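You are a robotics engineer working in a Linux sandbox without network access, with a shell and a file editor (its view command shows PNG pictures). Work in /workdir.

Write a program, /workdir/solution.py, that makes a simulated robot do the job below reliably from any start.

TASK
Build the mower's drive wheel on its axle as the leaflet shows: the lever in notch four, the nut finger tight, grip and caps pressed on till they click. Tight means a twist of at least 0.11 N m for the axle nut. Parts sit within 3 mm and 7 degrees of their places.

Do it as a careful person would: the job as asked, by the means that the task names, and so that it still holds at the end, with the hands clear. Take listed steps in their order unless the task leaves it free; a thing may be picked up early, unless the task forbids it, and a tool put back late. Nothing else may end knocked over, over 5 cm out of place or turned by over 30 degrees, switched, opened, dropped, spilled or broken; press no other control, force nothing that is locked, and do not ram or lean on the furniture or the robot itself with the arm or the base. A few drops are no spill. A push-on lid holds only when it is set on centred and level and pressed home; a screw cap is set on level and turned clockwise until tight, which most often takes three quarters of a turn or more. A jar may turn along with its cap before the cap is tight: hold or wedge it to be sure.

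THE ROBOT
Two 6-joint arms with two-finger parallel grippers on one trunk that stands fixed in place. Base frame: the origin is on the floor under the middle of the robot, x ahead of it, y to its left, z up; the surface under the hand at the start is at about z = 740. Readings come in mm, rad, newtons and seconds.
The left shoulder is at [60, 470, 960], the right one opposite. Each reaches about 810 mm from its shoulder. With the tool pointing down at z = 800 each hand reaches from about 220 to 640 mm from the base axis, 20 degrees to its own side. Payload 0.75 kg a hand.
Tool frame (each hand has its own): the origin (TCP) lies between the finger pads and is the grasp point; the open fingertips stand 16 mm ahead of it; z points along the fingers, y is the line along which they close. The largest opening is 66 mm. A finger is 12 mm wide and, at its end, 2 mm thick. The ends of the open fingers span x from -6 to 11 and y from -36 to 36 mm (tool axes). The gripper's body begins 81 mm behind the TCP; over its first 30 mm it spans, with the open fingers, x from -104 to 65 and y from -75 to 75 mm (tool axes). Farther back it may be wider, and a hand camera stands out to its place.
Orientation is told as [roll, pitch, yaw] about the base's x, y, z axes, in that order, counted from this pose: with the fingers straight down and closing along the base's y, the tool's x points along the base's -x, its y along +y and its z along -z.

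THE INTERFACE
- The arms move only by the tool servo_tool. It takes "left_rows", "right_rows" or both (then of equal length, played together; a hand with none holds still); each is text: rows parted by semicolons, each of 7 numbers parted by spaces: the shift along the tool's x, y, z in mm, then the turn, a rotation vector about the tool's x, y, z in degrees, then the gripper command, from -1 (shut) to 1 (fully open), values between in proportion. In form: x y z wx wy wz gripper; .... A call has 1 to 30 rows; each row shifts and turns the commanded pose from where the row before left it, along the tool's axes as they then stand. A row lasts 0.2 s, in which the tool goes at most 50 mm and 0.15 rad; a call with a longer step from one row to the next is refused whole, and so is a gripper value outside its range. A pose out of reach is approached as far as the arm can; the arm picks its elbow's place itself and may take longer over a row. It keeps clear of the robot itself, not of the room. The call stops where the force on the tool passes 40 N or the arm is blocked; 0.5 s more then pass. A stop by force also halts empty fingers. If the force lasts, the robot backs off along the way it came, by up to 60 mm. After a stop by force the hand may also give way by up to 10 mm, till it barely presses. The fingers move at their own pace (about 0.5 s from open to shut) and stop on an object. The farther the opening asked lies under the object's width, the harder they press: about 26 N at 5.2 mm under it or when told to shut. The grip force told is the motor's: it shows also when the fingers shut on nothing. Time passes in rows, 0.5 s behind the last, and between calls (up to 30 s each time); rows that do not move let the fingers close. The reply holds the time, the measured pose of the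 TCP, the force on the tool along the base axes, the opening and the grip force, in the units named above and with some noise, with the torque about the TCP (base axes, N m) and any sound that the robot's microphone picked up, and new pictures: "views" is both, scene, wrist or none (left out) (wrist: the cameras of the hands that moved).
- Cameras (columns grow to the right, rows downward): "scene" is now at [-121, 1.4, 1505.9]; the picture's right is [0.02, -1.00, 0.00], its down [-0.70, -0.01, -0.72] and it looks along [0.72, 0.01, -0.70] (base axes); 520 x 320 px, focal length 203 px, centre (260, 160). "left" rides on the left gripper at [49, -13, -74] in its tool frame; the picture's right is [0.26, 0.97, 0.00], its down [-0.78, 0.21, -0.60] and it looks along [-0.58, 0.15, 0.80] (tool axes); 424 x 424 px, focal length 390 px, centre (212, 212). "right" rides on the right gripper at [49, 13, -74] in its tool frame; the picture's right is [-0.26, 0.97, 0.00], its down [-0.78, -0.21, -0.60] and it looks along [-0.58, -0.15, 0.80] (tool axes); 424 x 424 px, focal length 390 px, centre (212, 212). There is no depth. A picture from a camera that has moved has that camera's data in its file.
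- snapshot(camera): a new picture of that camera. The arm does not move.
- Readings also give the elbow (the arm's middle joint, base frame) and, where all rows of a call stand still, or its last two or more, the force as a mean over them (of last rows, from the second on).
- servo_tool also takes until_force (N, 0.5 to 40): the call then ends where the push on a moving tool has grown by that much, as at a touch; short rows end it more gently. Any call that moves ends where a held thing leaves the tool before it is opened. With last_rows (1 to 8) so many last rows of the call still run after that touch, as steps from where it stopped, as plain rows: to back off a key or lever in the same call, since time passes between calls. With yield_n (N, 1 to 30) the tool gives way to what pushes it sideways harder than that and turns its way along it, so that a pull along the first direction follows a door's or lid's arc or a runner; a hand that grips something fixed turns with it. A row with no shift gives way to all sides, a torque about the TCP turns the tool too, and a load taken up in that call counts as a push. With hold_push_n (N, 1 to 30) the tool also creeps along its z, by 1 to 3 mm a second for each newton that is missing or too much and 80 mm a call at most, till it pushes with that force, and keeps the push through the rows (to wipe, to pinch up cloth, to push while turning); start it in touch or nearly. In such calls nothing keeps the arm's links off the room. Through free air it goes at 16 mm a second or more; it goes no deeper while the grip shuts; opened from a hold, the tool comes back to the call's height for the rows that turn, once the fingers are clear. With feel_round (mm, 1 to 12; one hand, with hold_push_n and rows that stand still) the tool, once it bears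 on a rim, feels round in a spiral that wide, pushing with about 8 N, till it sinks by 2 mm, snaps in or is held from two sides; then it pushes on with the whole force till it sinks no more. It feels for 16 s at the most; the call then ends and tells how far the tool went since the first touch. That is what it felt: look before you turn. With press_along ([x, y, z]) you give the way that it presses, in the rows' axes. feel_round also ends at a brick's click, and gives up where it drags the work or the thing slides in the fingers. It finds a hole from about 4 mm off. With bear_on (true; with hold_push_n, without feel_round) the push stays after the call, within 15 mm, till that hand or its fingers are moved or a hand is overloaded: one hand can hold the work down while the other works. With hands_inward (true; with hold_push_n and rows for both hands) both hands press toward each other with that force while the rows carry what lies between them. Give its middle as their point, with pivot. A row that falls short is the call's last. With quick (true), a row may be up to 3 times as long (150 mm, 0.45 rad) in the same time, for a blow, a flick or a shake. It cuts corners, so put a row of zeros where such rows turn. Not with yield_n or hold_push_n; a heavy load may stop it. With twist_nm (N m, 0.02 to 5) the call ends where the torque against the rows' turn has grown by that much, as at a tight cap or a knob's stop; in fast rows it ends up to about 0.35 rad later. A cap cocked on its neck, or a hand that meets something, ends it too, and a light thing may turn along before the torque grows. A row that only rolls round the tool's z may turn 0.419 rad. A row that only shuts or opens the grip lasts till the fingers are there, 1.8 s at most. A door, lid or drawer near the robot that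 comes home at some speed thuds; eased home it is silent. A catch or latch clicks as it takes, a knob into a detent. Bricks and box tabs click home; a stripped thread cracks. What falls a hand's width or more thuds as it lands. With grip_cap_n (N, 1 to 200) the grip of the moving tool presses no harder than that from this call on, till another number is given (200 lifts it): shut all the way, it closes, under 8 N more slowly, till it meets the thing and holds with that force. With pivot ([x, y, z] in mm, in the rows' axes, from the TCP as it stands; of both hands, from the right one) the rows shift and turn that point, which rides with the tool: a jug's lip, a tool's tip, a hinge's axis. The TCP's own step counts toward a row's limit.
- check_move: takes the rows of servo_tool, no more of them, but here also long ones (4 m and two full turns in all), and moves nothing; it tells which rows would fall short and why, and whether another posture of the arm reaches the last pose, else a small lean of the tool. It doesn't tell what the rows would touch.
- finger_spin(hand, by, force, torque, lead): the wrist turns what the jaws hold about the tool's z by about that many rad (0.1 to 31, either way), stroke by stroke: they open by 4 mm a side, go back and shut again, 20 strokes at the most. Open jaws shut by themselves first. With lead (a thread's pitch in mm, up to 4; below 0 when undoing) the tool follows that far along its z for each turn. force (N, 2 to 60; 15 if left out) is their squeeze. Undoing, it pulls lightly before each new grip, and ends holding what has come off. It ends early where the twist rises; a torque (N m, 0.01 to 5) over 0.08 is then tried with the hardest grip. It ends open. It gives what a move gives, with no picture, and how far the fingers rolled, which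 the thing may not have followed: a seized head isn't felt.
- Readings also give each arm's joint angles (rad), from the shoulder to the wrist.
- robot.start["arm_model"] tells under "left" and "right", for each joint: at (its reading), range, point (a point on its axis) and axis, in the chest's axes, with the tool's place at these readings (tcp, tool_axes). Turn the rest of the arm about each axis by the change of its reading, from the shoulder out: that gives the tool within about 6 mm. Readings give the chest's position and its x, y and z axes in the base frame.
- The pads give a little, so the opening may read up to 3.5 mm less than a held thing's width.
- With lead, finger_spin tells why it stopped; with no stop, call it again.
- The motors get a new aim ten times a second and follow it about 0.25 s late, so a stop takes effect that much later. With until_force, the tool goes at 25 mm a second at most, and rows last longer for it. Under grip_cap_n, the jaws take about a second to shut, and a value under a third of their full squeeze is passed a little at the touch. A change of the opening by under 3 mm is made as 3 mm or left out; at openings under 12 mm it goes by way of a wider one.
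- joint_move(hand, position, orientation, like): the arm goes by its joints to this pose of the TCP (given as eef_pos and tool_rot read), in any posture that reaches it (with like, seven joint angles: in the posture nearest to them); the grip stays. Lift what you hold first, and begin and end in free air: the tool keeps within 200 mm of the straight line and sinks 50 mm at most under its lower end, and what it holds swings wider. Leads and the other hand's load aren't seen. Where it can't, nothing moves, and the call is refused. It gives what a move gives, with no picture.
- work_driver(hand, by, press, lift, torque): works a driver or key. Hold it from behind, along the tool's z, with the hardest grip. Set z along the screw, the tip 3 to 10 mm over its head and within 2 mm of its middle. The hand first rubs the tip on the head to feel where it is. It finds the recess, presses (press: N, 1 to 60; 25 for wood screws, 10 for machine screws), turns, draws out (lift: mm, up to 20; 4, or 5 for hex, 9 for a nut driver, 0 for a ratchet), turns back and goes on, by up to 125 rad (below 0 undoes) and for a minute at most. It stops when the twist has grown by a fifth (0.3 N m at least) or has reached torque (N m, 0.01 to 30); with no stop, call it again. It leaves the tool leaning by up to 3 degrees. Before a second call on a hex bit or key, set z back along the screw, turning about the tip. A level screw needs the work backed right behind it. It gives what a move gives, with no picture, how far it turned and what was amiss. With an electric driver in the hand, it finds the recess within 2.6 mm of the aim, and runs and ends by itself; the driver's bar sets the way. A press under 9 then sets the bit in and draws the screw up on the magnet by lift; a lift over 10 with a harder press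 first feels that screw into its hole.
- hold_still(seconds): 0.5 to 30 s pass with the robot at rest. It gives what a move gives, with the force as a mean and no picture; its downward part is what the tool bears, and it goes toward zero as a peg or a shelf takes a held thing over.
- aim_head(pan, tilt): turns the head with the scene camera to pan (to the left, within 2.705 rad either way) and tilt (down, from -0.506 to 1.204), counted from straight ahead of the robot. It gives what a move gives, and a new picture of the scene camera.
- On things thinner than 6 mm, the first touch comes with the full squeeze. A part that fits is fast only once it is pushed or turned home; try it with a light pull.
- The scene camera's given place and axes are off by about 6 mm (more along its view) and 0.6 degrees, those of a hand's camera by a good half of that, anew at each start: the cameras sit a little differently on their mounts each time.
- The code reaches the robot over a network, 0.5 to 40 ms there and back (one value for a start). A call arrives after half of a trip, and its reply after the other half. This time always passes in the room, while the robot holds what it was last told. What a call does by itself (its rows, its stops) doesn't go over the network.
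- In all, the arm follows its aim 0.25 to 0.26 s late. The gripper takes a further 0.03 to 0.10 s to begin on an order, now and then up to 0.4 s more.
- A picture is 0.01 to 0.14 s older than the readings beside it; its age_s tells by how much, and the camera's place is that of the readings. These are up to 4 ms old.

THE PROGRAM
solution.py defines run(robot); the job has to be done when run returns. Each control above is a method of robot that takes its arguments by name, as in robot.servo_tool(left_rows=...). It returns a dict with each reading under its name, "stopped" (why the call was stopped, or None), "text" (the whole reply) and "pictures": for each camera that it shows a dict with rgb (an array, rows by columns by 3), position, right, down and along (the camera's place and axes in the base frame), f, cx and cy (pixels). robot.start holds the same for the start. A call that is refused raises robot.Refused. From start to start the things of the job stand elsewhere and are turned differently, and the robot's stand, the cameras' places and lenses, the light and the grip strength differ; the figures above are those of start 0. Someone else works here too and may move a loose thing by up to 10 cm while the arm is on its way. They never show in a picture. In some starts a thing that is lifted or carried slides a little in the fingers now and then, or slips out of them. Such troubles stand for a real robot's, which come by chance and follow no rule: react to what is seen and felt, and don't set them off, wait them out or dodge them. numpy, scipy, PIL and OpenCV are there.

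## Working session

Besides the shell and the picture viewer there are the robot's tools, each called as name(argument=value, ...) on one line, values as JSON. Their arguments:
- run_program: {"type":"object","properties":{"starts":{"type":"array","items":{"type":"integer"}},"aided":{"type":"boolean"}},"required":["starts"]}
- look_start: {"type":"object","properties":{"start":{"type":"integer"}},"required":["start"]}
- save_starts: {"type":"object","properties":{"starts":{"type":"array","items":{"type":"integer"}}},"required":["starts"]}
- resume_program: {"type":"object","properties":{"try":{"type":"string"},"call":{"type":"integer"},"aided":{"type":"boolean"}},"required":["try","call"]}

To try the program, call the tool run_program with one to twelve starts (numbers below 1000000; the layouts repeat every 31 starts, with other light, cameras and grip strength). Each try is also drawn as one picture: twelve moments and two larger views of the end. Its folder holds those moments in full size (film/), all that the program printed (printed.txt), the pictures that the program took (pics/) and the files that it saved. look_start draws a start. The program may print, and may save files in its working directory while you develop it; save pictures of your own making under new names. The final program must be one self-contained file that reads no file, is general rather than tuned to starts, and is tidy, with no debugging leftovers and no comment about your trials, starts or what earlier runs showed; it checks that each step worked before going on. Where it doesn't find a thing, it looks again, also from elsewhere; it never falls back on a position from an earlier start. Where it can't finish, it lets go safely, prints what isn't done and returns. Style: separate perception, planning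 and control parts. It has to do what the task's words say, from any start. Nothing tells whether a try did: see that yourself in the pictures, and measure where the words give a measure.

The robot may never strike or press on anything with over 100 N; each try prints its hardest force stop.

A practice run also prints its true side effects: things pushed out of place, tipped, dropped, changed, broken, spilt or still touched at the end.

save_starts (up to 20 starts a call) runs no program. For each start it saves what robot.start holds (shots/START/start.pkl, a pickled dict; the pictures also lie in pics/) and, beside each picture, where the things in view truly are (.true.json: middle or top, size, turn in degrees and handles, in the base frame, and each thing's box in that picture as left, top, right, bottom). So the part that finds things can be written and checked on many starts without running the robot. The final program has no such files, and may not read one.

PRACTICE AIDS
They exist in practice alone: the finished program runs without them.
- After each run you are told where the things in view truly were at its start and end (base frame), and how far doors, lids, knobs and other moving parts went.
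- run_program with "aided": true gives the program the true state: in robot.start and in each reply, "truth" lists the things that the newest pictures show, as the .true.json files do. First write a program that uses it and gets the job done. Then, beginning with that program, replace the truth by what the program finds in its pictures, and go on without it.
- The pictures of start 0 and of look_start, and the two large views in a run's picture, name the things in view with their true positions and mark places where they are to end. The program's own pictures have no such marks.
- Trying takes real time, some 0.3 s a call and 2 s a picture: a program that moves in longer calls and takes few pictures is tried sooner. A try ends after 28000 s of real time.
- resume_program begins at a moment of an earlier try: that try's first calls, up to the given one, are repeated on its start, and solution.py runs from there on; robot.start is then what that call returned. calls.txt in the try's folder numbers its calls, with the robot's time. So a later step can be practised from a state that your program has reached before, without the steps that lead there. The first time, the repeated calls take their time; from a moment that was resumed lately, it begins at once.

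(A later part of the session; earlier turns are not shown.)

```bash
cd /workdir; cat src/70_job.py | head -c 29000
```

```text
# ====================================================================== control: handling the parts

class Lost(Trouble):
    """A part has to be looked for, beginning at `near`."""

    def __init__(self, message, near):
        super().__init__(message)
        self.near = np.array([near[0], near[1], TABLE])


class Stuck(Trouble):
    """A part lies so that the fingers can't take it."""

    def __init__(self, part):
        super().__init__(f"there is no way to take the {part.kind.name}")
        self.part = part


class Missing(Trouble):
    """A part has been looked for in vain."""


class Hand:
    """An arm while it handles one part."""

    def __init__(self, scout, side, kind):
        self.scout, self.bench, self.rig, self.kind = scout, scout.bench, scout.rig, kind
        self.arm = scout.use(side)
        self.held, self.clearest = None, 0.0

    @property
    def part_pose(self):
        return self.arm.tool @ self.held

    def grips(self):
        return -5 < self.arm.width - self.kind.width < 3.5

    def check_grip(self):
        if not self.grips():
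            where, self.held = self.part_pose[:3, 3], None
            raise Lost(f"the {self.kind.name} is not in the fingers, which stand at {self.arm.width:.0f} mm", where)

    def must(self, done):
        if not done:
            if self.held is not None:
                self.check_grip()
            raise Trouble(f"the {self.arm.side} arm was stopped: {self.arm.stop}")

    def widest(self, tool):
        """The widest opening that there is room for at a pose."""
        for opening in (OPENING, 56, 46):
            room = clearance(tool[None], *hand_points(opening), self.bench.obstacles())[0]
            if opening > self.kind.width + 12 and room > 5:
                return opening
        return min(OPENING, self.kind.width + 12)

    def view_height(self, tool):
        """From how far over a grasp to look at the part: a hand that leans back looks past it from higher up."""
        return min(40, max(self.kind.height - self.kind.low + 12, np.interp(tool[2, 0], (-0.7, -0.25), (21, 40))))

    def lower(self, goal, over):
        """Brings the fingertips down to a pose from `over` above it, and lines them up on the way."""
        arm, tip = self.arm, np.array([3.15, 0, 16.3])
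        self.must(arm.slide(shifted(goal, over * UP), 8))
        if over > 14:
            self.must(arm.slide(shifted(goal, 7 * UP), 4))
        arm.line_up(tip, carry(goal, tip), 1.0)
        for _ in range(3):
            self.must(arm.dip(tip, carry(goal, tip)[2]))
            note("    lower", offset(arm.tool, goal)[:3], arm.load)  #D
            if abs(carry(arm.tool, tip)[2] - carry(goal, tip)[2]) < 1.0 or arm.load > 6:
                break

    def take(self, T, tool, floor=TABLE):
        """Shuts the fingers, with the tool at this pose, on a part that lies at T.

        A flat part on a floor is caught only by fingertips that bear on that floor.
        """
        arm, kind = self.arm, self.kind
        points = hand_points(kind.width)[0]
        lowest = points[np.argmin(carry(tool, points)[:, 2])]
        tool = shifted(tool, max(0, floor + 0.1 - carry(tool, lowest)[2]) * UP)
        arm.set_opening(kind.width + 2 * FINGER_GAP)
        self.lower(tool, max(8, min(25, kind.height - kind.low + 5)))
        if kind.flat and T[2, 3] < floor + 1:
            arm.press(tool, lowest * (1, 0, 1), 8)
            T = shifted(T, (carry(arm.tool, lowest)[2] - floor) * UP)
        self.shut(T)
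        note("  shut", kind.name, arm.width, "off", offset(self.held, inverse(tool) @ T) * (1, 1, 1, 57, 57, 57))  #D

    def shut(self, T):
        self.arm.set_opening(0)
        self.held = inverse(self.arm.tool) @ T
        self.held[1, 3] -= carry(self.held, (self.kind.at, 0, self.kind.low))[1]

    def pick(self, part, move):
        arm, tool = self.arm, part.pose @ move.frame @ move.grasp
        hover = shifted(tool, self.view_height(tool) * UP)
        arm.opening = self.widest(hover)
        self.scout.travel(arm, arm.linkage.joints(hover), picture=True)
        if not self.bench.confirm(part, arm.view(), 22):
            self.bench.remove(part)
            self.bench.vain_looks.append((part.middle, arm.side, hover[:3, :3]))
            raise Lost(f"the {self.kind.name} is not where it was", part.middle)
        part.failed_grasps.append((arm.side, hover[:3, :3]))
        T = part.pose @ move.frame
        self.take(T, shifted(T @ move.grasp, -2 * UP * (abs(T[2, 2]) < 0.5)), TABLE + part.rest.floor)
        self.bench.remove(part, taken=self.grips())
        self.check_grip()
        self.must(arm.slide(shifted(arm.tool, 7 * UP), 3, free=False))
        aside = way_out(self.kind, self.part_pose, self.bench.obstacles()) * self.kind.wide
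        if aside.any():
            self.must(arm.slide(shifted(arm.tool, aside), 4, free=False))
        self.must(arm.slide(shifted(arm.tool, 30 * UP), 8, picture=True))
        self.look()

    def look(self):
        """Sees how the part sits in the fingers now."""
        self.check_grip()
        view = self.arm.view()
        fit = fit_held(view, self.kind, view.tool @ self.held, [(FIXTURE, self.bench.fixture.pose)])
        note("  held", round(fit.support, 2), fit.count, self.arm.width, offset(inverse(view.tool) @ fit.pose, self.held) * (1, 1, 1, 57, 57, 57))  #D
        show(view, [(self.kind.shape, fit.pose), (FIXTURE, self.bench.fixture.pose)])  #D
        keep('held', view, self.kind, view.tool @ self.held, self.bench, self.rig)  #D
        self.clearest = max(self.clearest, fit.support)
        if fit.support > 0.35:
            self.held = inverse(view.tool) @ fit.pose
        elif fit.support < 0.6 * self.clearest:
            raise Trouble(f"the {self.kind.name} no longer shows where it was in the fingers")
        if wrong_way_round(view, self.kind, view.tool @ self.held) > 0.12:
            self.held = self.held @ upside_down(self.kind).frame
            raise Trouble(f"the {self.kind.name} is the wrong way round in the fingers")
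        return view

    def bring(self, target, lift):
        """Carries the part to `lift` above the target; returns the target as it is turned to suit the arm."""
        for _ in range(3):
            before, arm = self.held, self.arm
            turned = best_turn(arm.linkage, arm.joints, self.kind, target, self.held, self.bench.obstacles(), lift)
            if turned is None:
                raise Trouble(f"the {self.kind.name} sits askew in the fingers")
            over = shifted(turned, lift * UP) @ inverse(self.held)
            climb = over[2, 3] - arm.tool[2, 3]
            if self.kind is WHEEL and climb > 10 and held_out(arm.linkage, over) > held_out(arm.linkage, arm.tool):
                self.rise(climb + 5)
            try:
                self.scout.travel(arm, arm.linkage.joints(over), held_points(self.kind, self.held), picture=True)
            finally:
                self.check_grip()
            view = self.look()
            change = offset(self.held, before)
            if norm(change[:3]) < 4 and angle_between(self.held[:3, 2], before[:3, 2]) < 0.07:
                break
        if not self.kind.keyed:
            turned = turned @ pose(R=turn_z(rotvec(turned[:3, :3].T @ self.part_pose[:3, :3])[2]))
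        return turned, view

    def release(self):
        self.arm.set_opening(self.kind.width + 8)
        self.held = None

    def rise(self, by):
        self.must(self.arm.slide(shifted(self.arm.tool, by * UP), 8))

    def rise_over(self, height):
        """Goes straight up till the fingers, and what they hold, are above this height."""
        points = hand_points(self.arm.opening)[0] if self.held is None else held_points(self.kind, self.held)
        self.rise(max(5, TABLE + height - carry(self.arm.tool, points)[:, 2].min()))

    def set_down(self, target, rest):
        """Puts the part on the table, to be taken anew."""
        arm = self.arm
        goal = self.bring(target, 25)[0] @ inverse(self.held)
        self.must(arm.slide(shifted(goal, 5 * UP), 6))
        self.must(arm.slide(shifted(goal, -1.5 * UP), 2.5, free=False))
        place = self.part_pose
        arm.relax()
        self.release()
        self.rise(self.view_height(arm.tool))
        arm.opening = self.widest(arm.tool)
        arm.play([], 2, picture=True)
        part = Part(rest, place if rest.frame[2, 2] > 0.5 else pose(
            carry(place, (0, 0, self.kind.height / 2)), turn_z(math.atan2(place[1, 2], place[0, 2]))))
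        self.bench.parts.append(part)
        if not self.bench.confirm(part, arm.view(), 22):
            self.bench.remove(part)
            raise Lost(f"the {self.kind.name} is not where it was put", part.middle)

    def push_along(self, start, end):
        self.arm.opening = 0
        self.scout.travel(self.arm, self.arm.linkage.joints(shifted(start, 40 * UP)))
        self.lower(start, 18)
        self.must(self.arm.slide(end, 3, free=False))
        self.rise(40)

    def back_off(self):
        """Frees the hand after something went wrong; what it holds goes back on the table."""
        self.arm.relax()
        if self.held is None or not self.grips():
            self.held = None
            self.arm.set_opening(max(self.arm.width, self.kind.width) + 8)
            self.rise_over(AXLE_TOP + 10)
            return
        self.rise_over(AXLE_TOP + 10)
        self.look()
        kind = LEVER if self.kind is LEVER_BY_POST else self.kind
        for rest in [upright(kind)] + [on_side(kind)] * (not kind.wide):
            place = spare_place(self.arm.linkage, self.arm.joints, self.bench, rest, self.held)
            if place is not None:
                self.set_down(place, rest)
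                return
        raise Trouble(f"there is nowhere to put the {self.kind.name}")

    def let_go(self):
        """Lowers what the hand holds till it bears on something, free table if that can be; returns the place."""
        arm = self.arm
        arm.relax()
        if self.held is not None and self.part_pose[2, 3] > TABLE + AXLE_TOP:
            plain = grasp(self.kind, 0.0, 0.15)
            place = spare_place(arm.linkage, arm.joints, self.bench, upright(self.kind), inverse(plain))
            if place is not None:
                over = arm.linkage.joints(shifted(place @ plain, 60 * UP))
                with suppress(Trouble):
                    self.scout.travel(arm, over, held_points(self.kind, self.held))
        for _ in range(40 * (self.held is not None)):
            before = arm.tool[2, 3]
            if not arm.slide(shifted(arm.tool, -8 * UP), 3, free=False) or arm.tool[2, 3] > before - 2.5:
                break
        place = arm.tool[:3, 3]
        arm.relax()
        self.release()
        arm.slide(shifted(arm.tool, 50 * UP), 8)
        return place


class Fitter(Hand):
    """An arm while it builds in the part of one step. Heights count from the table."""

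    def __init__(self, scout, side, step):
        super().__init__(scout, side, step.kind)
        self.step, self.seat, self.first_held = step, None, None

    @property
    def height(self):
        return self.part_pose[2, 3] - TABLE

    @property
    def home(self):
        return self.step.seat[2, 3]

    def tool_for(self, height, turn=0.0):
        """The tool's pose with the part on its shaft's axis at this height."""
        return shifted(self.seat @ pose(R=turn_z(turn)), (height - self.home) * UP) @ inverse(self.held)

    def report(self, tag):  #D
        note("  " + tag, round(self.height, 1), offset(self.part_pose, self.seat) * (1, 1, 1, 57, 57, 57), np.array(self.rig.reading[self.arm.side + "_contact_force"]), self.arm.width, self.rig.reading["clock"])  #D
        peek(self)  #D

    def approach(self):
        """Brings the part over its shaft."""
        bench, step = self.bench, self.step
        seat, view = self.bring(bench.fixture.pose @ bench.seat(step), step.depth + 18)
        fixture = bench.sight_fixture(view, step, [(self.kind.shape, view.tool @ self.held)])
        self.seat = pose(carry(fixture, bench.seat(step)[:3, 3]), seat[:3, :3])
        self.must(self.arm.slide(self.tool_for(step.ledges[0] + 9), 4))

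    def retake(self, tool):
        """Takes a part that is on its shaft but not in its seat, and frees it."""
        arm, bench, step = self.arm, self.bench, self.step
        T = levelled(bench.fixture.pose @ bench.built[step])
        arm.opening = self.kind.width + 2 * FINGER_GAP
        self.scout.travel(arm, arm.linkage.joints(shifted(tool, max(25, TABLE + step.ledges[0] + 10 - T[2, 3]) * UP)))
        self.take(T, tool)
        self.look()
        del bench.built[step]
        self.seat = bench.fixture.pose @ bench.seat(step)
        if not self.kind.keyed:
            self.seat = pose(self.seat[:3, 3], T[:3, :3])
        elif abs(wrap(heading(self.seat) - heading(self.part_pose))) > 0.5:
            raise Trouble(f"the {self.kind.name} is turned far from its place")
        if step.key and self.height < step.key + 3:
            self.must(arm.slide(shifted(arm.tool, (step.key + 3 - self.height) * UP), 3, free=False))
        self.wiggle(self.height + 3, 0.05 if self.kind.keyed else 0.3)
        self.look()

    def check_room(self, height):
        """A part that has swung in the fingers asks for a pose of the hand that may be blocked or out of reach."""
        arm, tools = self.arm, self.tool_for(height)[None]
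        if angle_between(self.held[:3, 2], self.first_held[:3, 2]) > 0.2:
            if np.isinf(pose_costs(arm.linkage, tools, arm.width, self.bench.obstacles(), 7, lenient=True)[0]):
                raise Trouble(f"the {self.kind.name} sits askew in the fingers")

    def pass_ledge(self, ledge):
        """Lowers the part past a ledge: by sight first, then by feel."""
        arm, free = self.arm, ledge == self.step.ledges[0]
        turn = (lambda: wrap(heading(self.seat) - heading(self.part_pose))) if self.kind.keyed else None
        for attempt in range(6):
            if self.height < ledge - 1.8:
                return
            self.check_room(ledge)
            if attempt:
                self.must(arm.slide(self.tool_for(ledge + 7), 4, free=False, picture=True))
                self.look()
            self.must(arm.slide(self.tool_for(ledge + 3.5), 4, free=free))
            arm.line_up(self.held[:3, 3], (*self.seat[:2, 3], TABLE + ledge), 0.6, turn, rounds=6 if free else 2)
            self.must(arm.dip(self.held[:3, 3], TABLE + ledge - 4, free=False))
            self.report("dipped %d" % ledge)  #D
            if self.height > ledge - 1.8:
                self.must(arm.slide(self.tool_for(ledge - 3), 1.5, free=False))
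                self.report("slid")  #D
            if self.kind.keyed and arm.load > 4.5:
                self.look()
            if self.height > ledge - 1.8 and attempt:
                arm.feel(2 + 0.5 * attempt)
                self.look()
                self.report("felt")  #D
        if self.height > ledge - 1.8:
            raise Trouble(f"the {self.kind.name} does not go onto its shaft")

    def wiggle(self, height, angle):
        """Turns the part to and fro while it bears lightly on its way to this height."""
        start = self.height
        turns = angle * np.sin(np.linspace(0, 1.5 * TURN, 25)[1:]) * np.linspace(1, 0.6, 24)
        heights = np.interp(range(24), (0, 3, 23), (start, height, height))
        tools = np.array(list(map(self.tool_for, heights, turns)))
        self.must(self.arm.follow(self.arm.linkage.joints(tools, LEAST_BEND), free=False))
        self.report("wiggled")  #D

    def thread(self):
        """Takes the part down its shaft, as far as it goes without force."""
        arm, step = self.arm, self.step
        for ledge in step.ledges:
            self.pass_ledge(ledge)
        if step.key:
            if self.height > step.key + 2:
                self.must(arm.slide(self.tool_for(step.key + 1), 4, free=False))
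            self.wiggle(max(self.home, min(self.height, step.key) - 2.5), 0.05)
        goal, stalls = self.home + step.short, 0
        while self.height > goal + 1 and stalls < 2:
            before = self.height
            if stalls and not self.kind.keyed:
                self.wiggle(max(goal - 1.5, before - 6), 0.15)
            else:
                self.must(arm.slide(self.tool_for(max(goal - 1.5, before - 8)), 3, free=False))
                self.report("down")  #D
            stalls = stalls + 1 if self.height > before - 2.5 else 0

    def fit_on(self):
        """Takes the held part from over its shaft as far down as it goes, and the hand away."""
        step, bench, self.first_held = self.step, self.bench, self.held
        self.thread()
        if self.kind.keyed and self.height > step.key + 10:
            raise Trouble(f"the {self.kind.name} sticks {self.height - self.home:.0f} mm above its seat")
        if self.kind is WHEEL:
            self.arm.press(self.tool_for(self.height), self.held[:3, 3], 20)
        self.arm.relax()
        self.pass_ledge(step.ledges[-1])
        height, turn = self.height, heading(self.part_pose) - heading(bench.fixture.pose)
        self.release()
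        bench.built[step] = pose((*bench.seat(step)[:2, 3], height), turn_z(turn))
        self.rise_over(max(step.ledges[0], height + self.kind.height) + 10)


class Tamper(Hand):
    """An arm while it presses a part home with its fingertips."""

    def __init__(self, scout, side, step):
        super().__init__(scout, side, step.kind)
        self.step = step

    def get_over(self, axes, tip):
        """Brings the fingertips over the part; returns the middle of its top and the level way to the axle."""
        arm, bench, step = self.arm, self.bench, self.step
        top = np.r_[bench.seat(step)[:2, 3], bench.built[step][2, 3] + self.kind.height]
        over = carry(bench.fixture.pose, np.r_[top[:2], max(top[2] + 20, step.ledges[0] + 10)])
        arm.opening = self.kind.width + 8 if step.tamp else 0
        self.scout.travel(arm, arm.linkage.joints(pose(over, axes) @ pose(-tip)), picture=True)
        fixture = bench.sight_fixture(arm.view(), step)
        return carry(fixture, top), fixture[:3, :3] @ unit(-top * (1, 1, 0))

    def press_home(self, axes, tip):
        """The grip sits beyond the plate's edge, so it is pressed toward the axle too, lest the lever tips."""
        arm, step, clicks = self.arm, self.step, self.rig.clicks
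        top, inward = self.get_over(axes, tip)
        inward = inward * (self.kind is GRIP)
        tool = pose(top + 2 * inward, axes) @ pose(-tip)
        above = 4 + self.kind.radius * math.sin(tilt_of(self.bench.built[step]))
        self.must(arm.slide(shifted(tool, (above + 6) * UP), 6))
        self.must(arm.slide(shifted(tool, above * UP), 3))
        arm.line_up(tip, carry(tool, tip), 0.7)
        if carry(arm.tool, tip)[2] < top[2] + above - 2.5:
            self.must(arm.dip(tip, top[2] + above))
        arm.set_opening(step.tamp)
        if arm.width > step.tamp + 3:
            raise Trouble(f"the fingers have caught the {self.kind.name} instead of coming down on it")
        for _ in range(12):
            before = carry(arm.tool, tip)[2]
            self.must(arm.slide(shifted(tool, (before - 6 - top[2]) * UP), 3, free=False))
            note("  tamp", carry(arm.tool, tip) - top, arm.load, arm.width, arm.side, "lean", round(57 * math.asin(tool[2, 0])))  #D
            if arm.load > 4.5 or carry(arm.tool, tip)[2] > before - 1.5:
                break
        arm.press(tool, tip, 35, lambda: self.rig.clicks > clicks, 0.4 * inward - UP)
        note("  tamped", carry(arm.tool, tip)[2] - self.kind.height - TABLE, step.seat[2, 3])  #D
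        arm.relax()
        self.rise(4)
        if step.tamp:
            arm.set_opening(self.kind.width + 8)
        self.rise_over(max(step.ledges[0], step.seat[2, 3] + self.kind.height) + 10)


class Screwer(Hand):
    """An arm while it turns the nut down, stroke by stroke. Headings fall as the nut turns clockwise."""

    PROOF, FIRM = 0.15, 0.24

    def __init__(self, scout, step, sweep):
        super().__init__(scout, sweep.side, NUT)
        self.step, self.sweep = step, sweep
        self.nut = levelled(self.bench.fixture.pose @ self.bench.built[step])
        self.grasp = grasp(NUT, 0.0, sweep.lean)

    @property
    def height(self):
        return self.nut[2, 3] - TABLE

    @property
    def turn(self):
        """The heading of the tool, counted as the sweep counts it."""
        middle = (self.sweep.first + self.sweep.last) / 2
        return middle + wrap(heading(self.arm.tool @ inverse(self.grasp)) - middle)

    def tool_at(self, turn, rise=0.0):
        return pose(self.nut[:3, 3] + rise * UP, turn_z(turn)) @ self.grasp

    def swing_to(self, goal, rises, pace, **options):
        """Swings the tool round the axle, while its height over the nut goes from the one rise to the other."""
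        start = self.turn
        tools = [self.tool_at(start + (goal - start) * share, np.interp(share, (0, 1), rises))
                 for share in eased(abs(goal - start), pace)]
        return self.arm.follow(self.arm.linkage.joints(np.array(tools), LEAST_BEND), **options)

    def see_nut(self, trust):
        """Takes the nut's turn from the picture, and its place with this much trust."""
        view = self.arm.view()
        fit = fit_nut(view, self.nut, self.bench.bodies(self.step))
        note("    nut", round(fit.support, 2), fit.count, offset(fit.pose, self.nut) * (1, 1, 1, 57, 57, 57), fit.pose[2, 3] - TABLE)  #D
        show(view, [(NUT.shape, fit.pose)])  #D
        truth(self.rig, NUT.name)  #D
        if fit.support > DOUBTFUL:
            turn = heading(self.nut) + wrap(heading(fit.pose) - heading(self.nut), FLAT)
            self.nut = pose(self.nut[:3, 3] + trust * (fit.pose - self.nut)[:3, 3], turn_z(turn))
        self.bench.built[self.step] = inverse(self.bench.fixture.pose) @ self.nut

    def flat_before(self, turn):
        """The nearest heading, not beyond this one by much, at which the fingers lie on the nut's flats."""
        return min(turn, turn + 0.2 - (turn + 0.2 - heading(self.nut)) % FLAT)

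    def get_over(self):
        arm, bench = self.arm, self.bench
        arm.opening = Sweep.OPENING
        self.scout.travel(arm, arm.linkage.joints(self.tool_at(self.flat_before(self.sweep.first), 24)), picture=True)
        self.nut[:2, 3] = bench.sight_fixture(arm.view(), self.step)[:2, 3]
        self.see_nut(0.5)
        self.must(self.swing_to(self.flat_before(self.sweep.first), (24, 14), 0.14))

    def take_flats(self):
        arm, tip = self.arm, fingertip(self.sweep.lean)[0]
        start = self.flat_before(self.sweep.first)
        rise = carry(arm.tool, tip)[2] - carry(self.tool_at(start), tip)[2]
        self.must(self.swing_to(start, (rise, max(rise, 1.0) if rise > 5 else 1.0), 0.14))
        for spare in (0, 1.5, 3):
            goal = self.tool_at(start, spare)
            if rise > 5 or spare or norm((carry(arm.tool, tip) - carry(goal, tip))[:2]) > 2:
                self.lower(goal, 8 if rise > 5 else 3)
            elif carry(arm.tool, tip)[2] > carry(goal, tip)[2] + 1:
                self.must(arm.dip(tip, carry(goal, tip)[2]))
            arm.set_opening(0)
            if self.grips():
                return
            arm.set_opening(Sweep.OPENING)
        raise Trouble("the fingers do not get hold of the nut on the axle")

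    def stroke(self, most, pace, twist):
        """Turns the nut by `most`, or till the sweep ends or the twist is reached.

        Returns how far the picture shows it to have turned, and whether it held the twist.
        """
        arm, start, was = self.arm, self.turn, heading(self.nut)
        angle, drop = min(most, start - self.sweep.last), THREAD_PITCH / TURN
        self.swing_to(start - angle, (-2.5, -2.5 - drop * angle), pace, free=False, twist_nm=twist)
        turned, stop = max(0.0, start - self.turn), arm.stop
        note("  stroke", round(57.3 * start), round(57.3 * turned), twist, self.rig.reading[arm.side + "_wrist_torque"], np.array(self.rig.reading[arm.side + "_contact_force"]), arm.width, self.height)  #D
        arm.relax()
        arm.opening = Sweep.OPENING
        arm.play([], 3, picture=True)
        self.nut = pose(self.nut[:3, 3] - drop * turned * UP, turn_z(start - turned))
        self.see_nut(0.35)
        return turned - (turned + 0.35 + heading(self.nut) - was) % FLAT + 0.35, "torque" in (stop or "")

    def tighten(self):
        """Whether the nut has come to stand fast against a twist that is more than enough.

        The last strokes are short, so that a nut which stays behind doesn't look like one that has turned.
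        """
        self.get_over()
        proven, stands, last_stretch, top = False, 0, 0.0, self.height
        for count in range(80):
            self.take_flats()
            nearly_home = self.height < self.step.seat[2, 3] + 1.6
            if proven or stands or last_stretch > 1.5 * TURN:
                advance, held = self.stroke(0.55, 0.04, self.FIRM if proven else self.PROOF)
            else:
                advance, held = self.stroke(TURN, 0.08 if nearly_home else 0.13, self.PROOF)
            proven = nearly_home and (held or proven and advance < 0.4)
            stands = stands + 1 if advance < 0.15 else 0
            last_stretch += advance * nearly_home
            note("    advance", round(57.3 * advance), stands, proven)  #D
            if stands >= (2 if proven else 4) or count == 14 and self.height > top - 2.5:
                break
        self.rise_over(AXLE_TOP + 12)
        return proven and stands >= 2


# ====================================================================== the job

def misfit(step, seat, found):
    """What is wrong with how a part sits; None if nothing is."""
    if found[2, 3] - seat[2, 3] > 2.5:
        return f"stands {found[2, 3] - seat[2, 3]:.0f} mm above its seat"
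    if tilt_of(found) > 0.09:
        return "sits cocked"
    if step.kind.keyed and abs(wrap(heading(found) - heading(seat))) > 0.08:
        return "is turned from its place"
    return None


def can_be_driven(step, found):
    """Whether a part is so far on its shaft that pressing or screwing takes it home."""
    if step.tight or step.kind is NUT:
        return found[2, 3] < step.ledges[-1] - 1.5 and tilt_of(found) < (0.35 if step.tight else 0.15)
    return step.tamp is not None


class Job:
    """Takes the leaflet's steps in their order, and checks each before it goes on."""

    def __init__(self, robot):
        self.rig = Rig(robot)
        self.scout, self.hand = Scout(self.rig), None
        self.linkages = [arm.linkage for arm in self.rig.arms.values()]

    @property
    def bench(self):
        return self.scout.bench

    def survey(self):
        self.scout.find_fixture()
        self.scout.hunt(self.scout.calibrate("left") + self.scout.calibrate("right"))

    def plan(self, step, parts, keep_off=()):
        """The part to carry next, and how: the handiest of these parts, or else a neighbour that hems one in."""
        if not parts:
            raise Missing(f"the {step.kind.name} is not found")
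        plans = [(part, next_move(self.linkages, self.bench, part, step, keep_off)) for part in parts]
        plan = min((plan for plan in plans if plan[1]), key=lambda plan: plan[1].cost, default=None)
        plan = plan or room_making_move(self.linkages, self.bench, parts[0], keep_off)
        if plan is None:
            raise Stuck(parts[0])
        part, move = plan; note(part.kind.name, move.side, "cost", round(move.cost, 1), "lean", np.degrees(math.asin(move.grasp[2, 0])).round(), "via", None if move.rest is None else move.target[:3, 3])  #D
        return plan

    def shift(self, part, move):
        self.hand = Hand(self.scout, move.side, move.hold)
        self.hand.pick(part, move)
        self.hand.set_down(move.target, move.rest)

    def nudge(self, part):
        """Pushes a part that can't be taken as it lies, and finds it again."""
        plan = toppling_push if part.kind is LEVER and part.rest.lying else freeing_push
        choice = plan(self.linkages, self.bench, part)
        if choice is None:
            raise Trouble(f"there is no way to push the {part.kind.name} free")
        self.hand = Hand(self.scout, choice[0], part.kind)
        self.hand.push_along(*choice[1:])
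        self.hand = None
        self.bench.remove(part)
        self.scout.hunt(near=part.middle)

    def clear_way(self, step, *stops):
        """Moves aside the parts that this step's part would cover or hem in, at its seat or at other poses."""
        bench = self.bench
        coming = [bulk.placed(T) for T in (bench.fixture.pose @ bench.seat(step), *stops) for bulk in step.kind.bulk]
        for part in [part for part in bench.parts if part.kind is not step.kind] * 2:
            if part in bench.parts and in_the_way(self.linkages, bench, part, coming
```

```bash
cd /workdir; pkill -f fuzz.py; sed -n '/def clear_way/,$p' src/70_job.py; grep -c . /tmp/fuzz1.txt; grep FAIL /tmp/fuzz1.txt | cut -c1-120
```

```text
    def clear_way(self, step, *stops):
        """Moves aside the parts that this step's part would cover or hem in, at its seat or at other poses."""
        bench = self.bench
        coming = [bulk.placed(T) for T in (bench.fixture.pose @ bench.seat(step), *stops) for bulk in step.kind.bulk]
        for part in [part for part in bench.parts if part.kind is not step.kind] * 2:
            if part in bench.parts and in_the_way(self.linkages, bench, part, coming):
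                self.shift(*self.plan(bench.step_for(part.kind), [part], coming))

    def fetch(self, step):
        """Brings a step's part over its shaft, by way of other places on the table if need be."""
        for lever in [part for part in self.bench.parts if part.kind is LEVER and part.rest.lying]:
            self.nudge(lever)
        self.clear_way(step)
        for _ in range(5):
            part, move = self.plan(step, [part for part in self.bench.parts if part.kind is step.kind])
            if move.rest is None:
                self.hand = Fitter(self.scout, move.side, step)
                self.hand.pick(part, move)
                self.hand.approach()
                return
            if step.kind is part.kind is WHEEL:
                self.clear_way(step, move.target)
            self.shift(part, move)
        raise Trouble(f"the {step.kind.name} does not come within reach of its seat")

    def retake(self, step, tried):
        choice = second_grasp(self.linkages, self.bench, step, tried)
        if choice is None:
            raise Trouble(f"there is no way to take the {step.kind.name} on its shaft")
        self.hand = Fitter(self.scout, choice[0], step)
        self.hand.retake(choice[1])

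    def tamp(self, step):
        choice = tamping_pose(self.linkages, self.bench, step, self.scout.busy)
        if choice is None:
            raise Trouble(f"there is no way to press the {step.kind.name}")
        self.hand = Tamper(self.scout, choice[0], step)
        self.hand.press_home(*choice[1:])

    def screw(self, step, tried):
        sweep = best_sweep(self.linkages, self.bench, step, tried)
        if sweep is None:
            raise Trouble("there is no way to turn the nut")
        note("  sweep", sweep.side, np.degrees([sweep.lean, sweep.first, sweep.last]))  #D
        tried.append(sweep)
        self.hand = Screwer(self.scout, step, sweep)
        return self.hand.tighten()

    def free_hand(self):
        """Gets the working hand empty and clear; returns the place where a part was lost on the way, if any."""
        hand, self.hand, near = self.hand, None, None
        for _ in range(3 * (hand is not None)):
            try:
                hand.back_off()
                return near
            except Lost as lost:
                near = lost.near
            except Trouble as trouble:
                print(trouble)
        return hand and np.r_[hand.let_go()[:2], TABLE]

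    def recover(self, step, troubles):
        """Frees the hand, and finds again whatever is no longer known to be anywhere.

        The more has gone wrong, the more it takes to believe that the part is on its shaft.
        After every other trouble, a part on the table is looked for anew: it may not lie as it seemed to.
        """
        bench, near, views = self.bench, self.free_hand(), []
        if isinstance(troubles[-1], Stuck) and len(troubles) % 2:
            self.nudge(troubles[-1].part)
            return
        near = getattr(troubles[-1], "near", None) if near is None else near
        if near is None and step not in bench.built and len(troubles) % 2 == 0:
            for part in [part for part in bench.parts if part.kind is step.kind]:
                bench.remove(part)
                near = part.middle
        seat = carry(bench.fixture.pose, bench.seat(step)[:3, 3] * (1, 1, 0))
        if step in bench.built or step.kind in bench.missing() and (near is None or norm(near - seat) < 40):
            views = self.scout.inspect(step, min(SURE, DOUBTFUL + 0.05 * len(troubles)))
        if bench.missing():
            self.scout.hunt(views, seat if near is None else near)

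    def build(self, step):
        """Works at one step till its part is seen in its seat, and has clicked or is tight if it is to."""
        bench, clicks = self.bench, self.rig.clicks
        closings, sweeps, troubles, drives = [], [], [], 0
        for _ in range(12):
            try:
                self.hand = None
                if step not in bench.built:
                    self.fetch(step)
                elif drives >= 3 or not can_be_driven(step, bench.built[step]):
                    self.retake(step, closings)
                if self.hand:
                    closings.append(self.hand.arm.tool[:3, 1])
                    self.hand.fit_on()
                    drives = 0
                drives += 1
                fast = step.kind is not NUT or self.screw(step, sweeps)
                clicked = step.clicks and self.rig.clicks > clicks
                if step.tamp is not None and (drives > 1 or step.tight and not clicked):
                    self.tamp(step)
                self.hand = None
                self.scout.inspect(step, FAINT + 0.05)
                if step not in bench.built:
                    raise Trouble(f"the {step.kind.name} does not show on its shaft")
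                fault = misfit(step, bench.seat(step), bench.built[step])
                if not fault and step.clicks and self.rig.clicks == clicks and drives < 3:
                    fault = "has not clicked"
                if not fault and fast:
                    bench.built[step] = pose(bench.seat(step)[:3, 3], turn_z(heading(bench.built[step])))
                    return
                print(f"the {step.kind.name} {fault or 'is not tight yet'}")
            except Trouble as trouble:
                print(trouble)
                troubles.append(trouble)
                if sum(isinstance(trouble, Missing) for trouble in troubles) > 2:
                    raise
                with suppress(Trouble):
                    self.recover(step, troubles)
        raise Trouble(f"the {step.kind.name} could not be seated")

    def withdraw(self):
        """Lets go of whatever is held, and takes the hands away."""
        with suppress(Trouble, self.rig.robot.Refused):
            self.free_hand()
        with suppress(Trouble, self.rig.robot.Refused):
            self.scout.use(None)


def run(robot):
    #F job, left = Job(robot), list(STEPS)
    job = resumed(robot) or Job(robot)  #D
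    left = [step for step in STEPS[:LAST] if not job.bench or step not in job.bench.built][:MOST]  #D
    try:
        if not job.bench:  #D
            job.survey()  #D
        #F job.survey()
        while left:
            job.hand = None  #D
            checkpoint(job, left[0].kind.name)  #D
            meddle(job, left[0])  #D
            job.build(left[0])
            left.pop(0)
    except (Trouble, robot.Refused) as trouble:
        print(f"Stopping: {trouble}")
    job.withdraw()
    print("Not done: " + ", ".join(step.kind.name for step in left) if left else "The wheel is built.")
48
114 FAIL the ball bearing could not be seated [ 501. -109.]  0:r15>lever r0 1:~r15 2:r7 3:r90>grip r44 4:r15 5:r15 6:r7 
128 FAIL the ball bearing could not be seated [451. -65.]  0:r0 1:r15 2:r7 3:r44 4:l29 5:r7 6:~l29 7:~r7 8:r15 9:~l37 10
142 FAIL the lever grip could not be seated [504. -16.]  0:r29 1:r37 2:r22 3:{there is no way to take the lever grip}PUS
141 FAIL the lever grip could not be seated [552.  33.]  0:r0>lever r37 1:r7>bushing l22 2:r37 3:{there is no way to tak
```

```bash
cd /workdir; cat src/45_grasp.py | head -c 29000
```

```text
def lookouts(gauge, obstacles):
    """Postures from which to search the table, with their cameras' poses."""
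    bearing, out, turn, lean = grid(np.radians(np.arange(-80, 81, 10)), np.arange(200, 561, 60),
                                    np.radians([-60, -30, 0, 30, 60]), np.radians([-30, -15, 0]))
    places = np.c_[out * np.cos(bearing), out * np.sin(bearing), 0 * out + TABLE + 215]
    places += gauge.linkage.shoulder * (1, 1, 0)
    poses = pose(places, tool_axes(bearing + turn, lean))
    q = gauge.linkage.joints(poses)
    good = in_reach(q) & (abs(places[:, 1]) < 620)
    good[good] = clearance(poses[good], *hand_points(OPENING), obstacles) > 20
    return q[good], poses[good] @ gauge.mount


class SearchPlan:
    """Chooses one view after another, each the one that shows most of what is still unseen.

    When all has been seen, a new round begins from other postures.
    """

    def __init__(self, gauges, cells, worth, obstacles):
        self.cells, self.worth, self.round = cells, worth, 0
        self.unseen = np.ones(len(cells), bool)
        self.options = [(side, q, camera) for side, gauge in zip(HANDS, gauges)
                        for q, camera in zip(*lookouts(gauge, obstacles))]
        self.sides = np.array([side for side, _, _ in self.options])
        self.postures = np.array([q for _, q, _ in self.options])
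        sights = {side: gauge.open_hand() for side, gauge in zip(HANDS, gauges)}
        self.shows = np.array([in_good_sight(camera, sights[side], cells) for side, _, camera in self.options])

    def left(self):  #D
        return self.round, int(self.unseen.sum())  #D

    def gain(self, view):
        return (in_good_sight(view.camera, view, self.cells) & self.unseen) @ self.worth

    def tick_off(self, view):
        self.unseen &= ~in_good_sight(view.camera, view, self.cells)

    def next_view(self, side, joints):
        gains = self.shows @ (self.worth * self.unseen)
        if gains.max() < 2.5 * self.worth.min():
            self.round += 1
            self.unseen[:] = True
            gains = self.shows @ self.worth
        if self.round > 1:
            return None
        way = np.where(self.sides == side, abs((self.postures - joints) * JOINT_ARMS).max(1), 1500 if side else 0)
        best = int(np.argmax(gains / (1 + way / 1200 + 0.1 * strain(self.postures))))
        self.shows[(self.sides == self.sides[best]) & (abs(self.postures - self.postures[best]).max(1) < 0.3)] = False
        return self.options[best][:2]


# ====================================================================== planning: grasps and moves

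GRASP_TURNS = np.radians(np.arange(0, 360, 15))
GRASP_LEANS = np.radians(np.r_[-180:30:7.5, 30:60:2.5, 60:180:7.5])   # finer where the arm reaches farthest
FINGER_GAP = 6.0
SET_DOWN_COST = 4.0


def fingertip(lean):
    """The point of the fingers' ends that is laid on a part's axis, and how far above their lowest corner it is."""
    sine = np.sin(lean)
    aside, back = 3.0 * np.clip(sine / 0.45, -1, 1), 4.0 * np.clip((abs(sine) - 0.7) / 0.3, 0, 1)
    return np.stack([3.15 + aside, 0 * sine, 16.3 - back], -1), (5.05 - abs(aside)) * abs(sine)


def grasp(kind, turn, lean):
    """The tool's pose in the frame of the part that it holds."""
    tip, above = fingertip(lean)
    height = kind.height / 2 + (kind.low + above - kind.height / 2) * np.clip(2 * np.cos(lean), -1, 1)
    return pose(np.stack([kind.at + 0 * height, 0 * height, height], -1), tool_axes(turn, lean)) @ pose(-tip)


def pose_costs(linkage, tools, opening, obstacles, lift, lenient=False):
    """What it costs to stand at each tool pose and to rise from it by `lift`; infinite where that can't be done.

    Plans keep some reserve, which is given up (`lenient`) as a last resort, or once the part is in the fingers.
    """
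    costs = np.full(tools.shape[:-2], np.inf)
    low, high = linkage.joints(tools), linkage.joints(shifted(tools, lift * UP))
    reserve = 0.0 if lenient else 1.0
    good = in_reach(low, reserve) & in_reach(high, reserve) & (abs(low - high).max(-1) < 1.1 - 0.2 * reserve)
    good &= (abs(tools[..., 2, 1]) < 0.25 - 0.13 * reserve) & (tools[..., 2, 2] < -0.36 - 0.14 * reserve)
    if good.any():
        points, room = hand_points(opening)
        tight = clearance(tools[good], points, room, obstacles)
        wide = clearance(tools[good], points[room > 3], room[room > 3], obstacles)
        cramped = sum(cost * (clearance(tools[good], *finger_points(opening, spare), obstacles) < 0)
                      for spare, cost in ((2, 4), (4, 1.5), (7, 0.4)))
        lean, slant = np.arccos(-tools[good][:, 2, 2]), np.arccos(-tools[good][:, 2, :3] @ unit((-46, 0, 88)))
        awkward = np.maximum(strain(low[good]), strain(high[good])) * 0.5 + 2 * lean ** 2 + 0.4 * slant ** 2
        narrow = np.maximum(0, 1 - wide / 10) + cramped + np.maximum(0, -tight)
        costs[good] = np.where(tight > 2.5 * reserve - 2.5, awkward + narrow, np.inf)
    return costs


@dataclass(eq=False)
class Station:
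    """A pose of a part. For each arm and grasp: the cost of holding it there, and that of taking it up from there."""
    hold: Kind
    pose: np.ndarray
    holding: np.ndarray
    taking: np.ndarray
    rest: Rest = None


def held_out(linkage, tools):
    """How far from the shoulder the weight of the hand and its load hangs."""
    return np.linalg.norm((tools[..., :3, 3] - 80 * tools[..., :3, 2] - linkage.shoulder)[..., :2], axis=-1)


def station(linkages, hold, T, obstacles, lift, rest=None, floor=0.0):
    """The wheel is so heavy that a stretched arm can only lower it, and one stretched farther can't even hold it."""
    turn, lean = np.meshgrid(GRASP_TURNS, GRASP_LEANS, indexing="ij")
    tools = shifted(T @ grasp(hold, turn, lean), max(0, TABLE + floor + 0.3 - T[2, 3] - hold.low) * UP)
    costs = np.min([[pose_costs(linkage, tools, hold.width + 2 * FINGER_GAP, obstacles, lift, lenient) + 9 * lenient
                     for linkage in linkages] for lenient in ([False] if rest else [False, True])], axis=0)
    out = np.array([held_out(linkage, tools) for linkage in linkages]) * (hold is WHEEL)
    costs += 2 * np.sin(lean) ** 2 * (hold is WHEEL)
    taking = costs + np.interp(out, (555, 585, 600, 650), (0, 1, 5, 60))
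    if hold.sides and abs(T[2, 2]) > 0.5:
        taking[:, abs(wrap(GRASP_TURNS, TURN / hold.sides)) > 0.01] = np.inf
    return Station(hold, T, costs + np.interp(out, (570, 610, 640, 680), (0, 1, 8, 50)), taking, rest)


def link(source, target):
    """The cost of the best single carry between two stations, with its arm and grasp."""
    total = source.taking + (target.holding if source.hold.keyed else target.holding.min(1, keepdims=True))
    best = np.unravel_index(np.argmin(total), total.shape)
    return total[best], best


@dataclass
class Move:
    """One carry of a part: to its seat, or, with a `rest`, to a place on the table from which it is taken anew."""
    cost: float
    side: str
    hold: Kind
    frame: np.ndarray         # the part as it is to be built in, in the frame in which it was seen
    grasp: np.ndarray
    target: np.ndarray
    rest: Rest = None


def free_places(bench, rest, obstacles, count):
    """Poses for a part on free table, spread over the stretch where the arms work. A wide one may overhang a little."""
    middle = rest.middle[:2]
    outline = footprint(rest.bulk, 14, 12.0)
    borne = np.linalg.norm(outline[:, :2] - middle, axis=1) < 75
    known = cKDTree(bench.cells[bench.is_table, :2])
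    cells = bench.cells[bench.is_table & (abs(bench.cells[:, 1]) < 480) & (bench.cells[:, 0] < 660)]
    turns = np.arange(8) * TURN / 8 if rest.period == TURN else np.zeros(1)
    poses = (pose(cells[:, None], turn_z(turns)) @ pose((*-middle, 0))).reshape(-1, 4, 4)
    placed, middles = carry(poses, outline), np.repeat(cells, len(turns), axis=0)
    room = np.min([bulk.gaps(placed).min(-1) for bulk in obstacles], axis=0)
    on_table = (known.query(placed[:, borne, :2])[0] < bench.CELL).all(-1)
    for_fingers = max(10, 64 - rest.bulk[0].radius)
    worth, chosen = np.where(on_table & (room > 0), np.minimum(room, for_fingers), -np.inf), []
    for side in np.resize((0, 0, -1, 0, 0, 1) if count > 12 else (0, -1, 1), count):
        best = np.argmax(worth - 0.2 * np.linalg.norm(middles - (380, 260 * side, TABLE), axis=1))
        away = np.linalg.norm(middles - middles[best], axis=1)
        chosen += list(poses[(away < 1) & np.isfinite(worth)])
        worth[away < 55] = -np.inf
    return chosen


def sources_of(linkages, part, hold, obstacles):
    """The stations at which a part can be taken as it lies; a grasp that has failed on it costs more."""
    frames = [np.eye(4)] + [pose(hold.height * UP, turn_x(math.pi))] * (hold.reversible and part.rest.lying)
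    frames += list(pose(R=turn_z(np.radians([5, 10])))) * (not hold.period and not part.rest.lying)
    sources = [station(linkages, hold, part.pose @ frame, obstacles, 40, floor=part.rest.floor) for frame in frames]
    for source in sources:
        axes = source.pose[:3, :3] @ tool_axes(*np.meshgrid(GRASP_TURNS, GRASP_LEANS, indexing="ij"))
        for side, failed in part.failed_grasps:
            source.taking[HANDS.index(side)] += 3 * ((axes * failed).sum((-1, -2)) > 2.75)
    return sources


def gap_to(part, bulks):
    outline = carry(part.mark.pose, footprint(part.rest.bulk, 0, 8.0))
    return min(bulk.gaps(outline).min() for bulk in bulks)


def next_move(linkages, bench, part, step, keep_off=()):
    """The first carry of the cheapest way to bring a part to its seat; None if there is none.

    With `keep_off`, the way leads by a place on the table that is clear of those bulks.
    The wheel needs so much room that its way may lead by a place from which other parts have to be cleared.
    """
    kind = part.kind
    movable = [other for other in bench.parts if kind is WHEEL and other is not part and not other.rest.stays]
    others = bench.obstacles(part, *movable) + (part.bulk if part.rest.stays else []) + list(keep_off)

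    def stop_at(hold, rest, T):
        own = [bulk.placed(T) for bulk in rest.bulk]
        stop = station(linkages, hold, T @ rest.frame, others + own, 40, rest)
        stop.holding += 1.5 * sum(gap_to(other, own) < 20 for other in movable)
        stop.holding += 3 * kind.flat + 3 * (rest.lying and kind.height < kind.radius)
        return stop

    seat = shifted(bench.fixture.pose @ bench.seat(step), step.short * UP)
    goal = station(linkages, kind, seat, others + [bulk.placed(seat) for bulk in kind.bulk],
                   step.depth - step.short + 16)
    holds = [kind] + [LEVER_BY_POST] * (kind is LEVER)
    sources = [source for hold in holds for source in sources_of(linkages, part, hold, bench.obstacles())]
    ways = [(*link(source, goal), source, goal) for source in sources if source.hold is kind and not keep_off]
    if all(way[0] > SET_DOWN_COST + 2 for way in ways):
        stops = [{hold: stop_at(hold, rest, T) for hold in holds}
                 for rest in [upright(kind)] + [on_side(kind)] * part.rest.lying
                 for T in free_places(bench, rest, others, 9 if rest.period == TURN else 24)]
        onward = [link(stop[kind], goal)[0] for stop in stops]
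        ready = [(stops[i], onward[i]) for i in np.argsort(onward)[:10]]
        for stop, cost in zip(stops, onward):
            cost = min(cost, *(link(stop[hold], then[hold])[0] + SET_DOWN_COST + last
                               for then, last in ready for hold in holds))
            for source in sources:
                first, how = link(source, stop[source.hold])
                ways.append((first + SET_DOWN_COST + cost, how, source, stop[source.hold]))
    ways = [way for way in ways if np.isfinite(way[0])]
    if not ways:
        return None
    cost, (arm, turn, lean), source, target = min(ways, key=lambda way: way[0])
    return Move(cost, HANDS[arm], source.hold, inverse(part.pose) @ source.pose,
                grasp(source.hold, GRASP_TURNS[turn], GRASP_LEANS[lean]), target.pose, target.rest)


def best_push(linkages, bench, part, starts, ends, wishes):
    """The arm's side, and the tool's poses for the best of some pushes with shut fingers; None if none can be made."""
    turn, lean, push = grid(GRASP_TURNS, np.radians(np.arange(-45, 46, 7.5)), range(len(starts)))
    first, last = (pose(places[push], tool_axes(turn, lean)) @ pose(-fingertip(lean)[0]) for places in (starts, ends))
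    for lenient in (False, True):
        costs = np.array([pose_costs(linkage, first, 0, bench.obstacles(), 40, lenient) + wishes[push]
                          + pose_costs(linkage, last, 0, bench.obstacles(part), 40, lenient) for linkage in linkages])
        arm, best = np.unravel_index(np.argmin(costs), costs.shape)
        if np.isfinite(costs[arm, best]):
            return HANDS[arm], first[best], last[best]
    return None


def toppling_push(linkages, bench, lever):
    """The push that takes the lever off its edge."""
    along, start = grid((25, 45, 65, 85, 105), (16, 22))
    starts, ends = (carry(lever.pose, np.c_[along, 0 * along, across]) * (1, 1, 0) + (TABLE + 13) * UP
                    for across in (start, -16 + 0 * start))
    return best_push(linkages, bench, lever, starts, ends, abs(along - 65) / 40)


def freeing_push(linkages, bench, part):
    """The push that takes a part toward more room and better reach, and keeps it on the table."""
    middle, outline = part.middle * (1, 1, 0), carry(part.mark.pose, footprint(part.rest.bulk, 0, 4.0))
    ways = np.pad(arc(1, 0, 345, 24), ((0, 0), (0, 1)))
    behind = middle + ways * ((outline - middle) @ ways.T).min(0)[:, None] + (TABLE + part.rest.floor + 4) * UP
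    places = outline + ways[:, None, None] * np.array([0, 10, 25, 40])[:, None, None] + (part.rest.floor + 3) * UP
    room = np.min([bulk.gaps(places).min(-1) for bulk in bench.obstacles(part)], axis=0)
    off_table = cKDTree(bench.cells[bench.is_table, :2]).query((middle + 80 * ways)[:, :2])[0] > bench.CELL
    out = np.min([np.hypot(*(middle + 25 * ways - linkage.shoulder).T[:2]) for linkage in linkages], axis=0)
    wishes = 0.1 * np.maximum(out, 550) - 0.3 * np.minimum(room[:, 2], 25) + 8 * off_table
    wishes[room.min(1) < np.minimum(room[:, 0], 3) - 1.5] = np.inf
    return best_push(linkages, bench, part, np.vstack([behind - 8 * ways, behind - 13 * ways]),
                     np.tile(behind + 25 * ways, (2, 1)), np.tile(wishes, 2))


def way_out(kind, T, obstacles):
    """The shortest level shift that takes a part from under whatever overhangs it."""
    outline = carry(T, footprint(kind.bulk, -2, 8.0))
    shifts = [np.zeros(3)] + [np.r_[way, 0] for length in (10, 20, 30, 45) for way in arc(length, 0, 330, 12)]
    free = (shift for shift in shifts if all(bulk.gaps(outline + shift).min() > 0 for bulk in obstacles))
    return next(free, shifts[0])


def in_the_way(linkages, bench, part, coming):
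    """Whether some bulks that are to come would cover a part, or make it hard to take."""
    gap = gap_to(part, coming)
    if not 8 < gap < 130:
        return gap <= 8
    for without in ([], [other for other in bench.parts if other is not part]):
        now, then = (station(linkages, part.kind, part.pose, bench.obstacles(*without) + more, 40).taking.min()
                     for more in ([], coming))
        if np.isfinite(now):
            break
    return then > now + 2


def room_making_move(linkages, bench, part, keep_off=()):
    """A neighbour but for which a part could be taken, and the move that takes it aside; None if there is none."""
    keep_off = [Round(90, TABLE + 2, part.middle[:2]), *keep_off]
    for other in [other for other in bench.parts if other is not part and gap_to(part, other.bulk) < 130]:
        sources = sources_of(linkages, part, part.kind, bench.obstacles(other))
        if any(np.isfinite(source.taking).any() for source in sources):
            move = next_move(linkages, bench, other, bench.step_for(other.kind), keep_off)
            if move:
                return other, move
    return None


def best_turn(linkage, joints, kind, target, held, obstacles, lift):
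    """The target pose of a held part, turned about its own axis to suit the arm; None if no turn does.

    A long roll of the wrist from the present `joints` tips the part on its way, which a heavy one doesn't bear.
    """
    turns = np.zeros(1) if kind.keyed else np.radians(np.arange(0, 360, 5))
    targets = target @ pose(R=turn_z(turns))
    own = [bulk.placed(target) for bulk in kind.bulk] if target[2, 2] > 0.9 else []
    tools = shifted(targets @ inverse(held), 2 * UP)
    costs = pose_costs(linkage, tools, kind.width + FINGER_GAP, obstacles + own, lift, lenient=True)
    costs += (0.15 if kind is WHEEL else 0.03) * (linkage.joints(tools, LEAST_BEND)[:, 5] - joints[5]) ** 2
    return targets[np.argmin(costs)] if np.isfinite(costs.min()) else None


def spare_place(linkage, joints, bench, rest, held):
    """A free place on the table where an arm can put what it holds; None if there is none."""
    obstacles = bench.obstacles()
    places = (best_turn(linkage, joints, rest.kind, T @ rest.frame, held, obstacles, 25)
              for T in free_places(bench, rest, obstacles, 24))
    return next((place for place in places if place is not None), None)


def second_grasp(linkages, bench, step, tried):
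    """The arm's side and the tool's pose to take a part anew on its shaft, across the directions that were tried."""
    T = levelled(bench.fixture.pose @ bench.built[step])
    costs = station(linkages, step.kind, T, bench.obstacles(), 30).taking
    for closing in tried:
        costs = costs + 2.5 * ((T[:3, :3] @ turn_z(GRASP_TURNS))[..., 1] @ closing)[:, None] ** 2
    arm, turn, lean = np.unravel_index(np.argmin(costs), costs.shape)
    if np.isinf(costs[arm, turn, lean]):
        return None
    return HANDS[arm], T @ grasp(step.kind, GRASP_TURNS[turn], GRASP_LEANS[lean])


def tamping_pose(linkages, bench, step, busy):
    """The arm's side, the tool's axes and the point of its fingertips with which to press a part home.

    Upright fingers keep a part level. One that is cocked is righted by a finger on its high side.
    """
    T = bench.fixture.pose @ bench.built[step]
    top = carry(bench.fixture.pose @ bench.seat(step), (step.kind.height + 3) * UP)
    turn, lean = grid(GRASP_TURNS, np.radians(np.r_[-50:-10:5, -10:10:2.5, 10:51:5]))
    tips = np.c_[3.15 + 4.2 * np.clip(np.sin(lean) / 0.15, -1, 1), 0 * lean, 16.3 + 0 * lean]
    tools = pose(top, tool_axes(turn, lean)) @ pose(-tips)
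    wish = (8 if step.tamp and step.tight else 3) * abs(lean) + 0.5 * (abs(lean) > 0.01)
    if step.tamp:
        across = np.cross(unit(T[:3, 2] * (1, 1, 0)), UP)
        wish += np.interp(tilt_of(T), (0.03, 0.1), (0, 6)) * (tools[:, :3, 1] @ across) ** 2
    for lenient in (False, True):
        costs = np.array([pose_costs(linkage, tools, step.kind.width + 8 if step.tamp else 0, bench.obstacles(step),
                                     step.depth + 10, lenient) + wish + 0.8 * (side != busy)
                          for side, linkage in zip(HANDS, linkages)])
        arm, best = np.unravel_index(np.argmin(costs), costs.shape)
        if np.isfinite(costs[arm, best]):
            return HANDS[arm], tools[best, :3, :3], tips[best]
    return None


@dataclass
class Sweep:
    """How an arm turns the nut: with the tool leaning so much, and heading anywhere from `first` down to `last`."""
    side: str
    lean: float
    first: float
    last: float
    OPENING = NUT.width + 11


def best_sweep(linkages, bench, step, tried):
    """The most upright and widest sweep that an arm can make round the nut, other than those that were tried."""
    seat, options = carry(bench.fixture.pose, step.seat[:3, 3]), []
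    for side, linkage in zip(HANDS, linkages):
        turns = linkage.bearing(seat) + np.radians(np.arange(180, -181, -5))
        for lean in np.radians(np.arange(-45, 46, 5)):
            tools = pose(seat, turn_z(turns)) @ grasp(NUT, 0.0, lean)
            costs = np.minimum(*(pose_costs(linkage, tools, Sweep.OPENING, bench.obstacles(), 25, lenient) + 4 * lenient
                                 for lenient in (False, True)))
            costs += 6 * abs(lean) + sum(3 for sweep in tried if sweep.side == side and abs(sweep.lean - lean) < 0.1)
            for count in (14, 26, 38):
                worst = sliding_window_view(costs, count).max(-1)
                start = np.argmin(worst)
                options.append((worst[start] + 54 / count, Sweep(side, lean, turns[start], turns[start + count - 1])))
    cost, sweep = min(options, key=lambda option: option[0])
    return sweep if np.isfinite(cost) else None


def held_points(kind, held):
    """Points on a held part in the tool's frame."""
    under = footprint(kind.bulk, 0, 10.0)
    return carry(held, np.vstack([under, under[::3] + min(kind.height, kind.bulk[0].top) * UP]))
```

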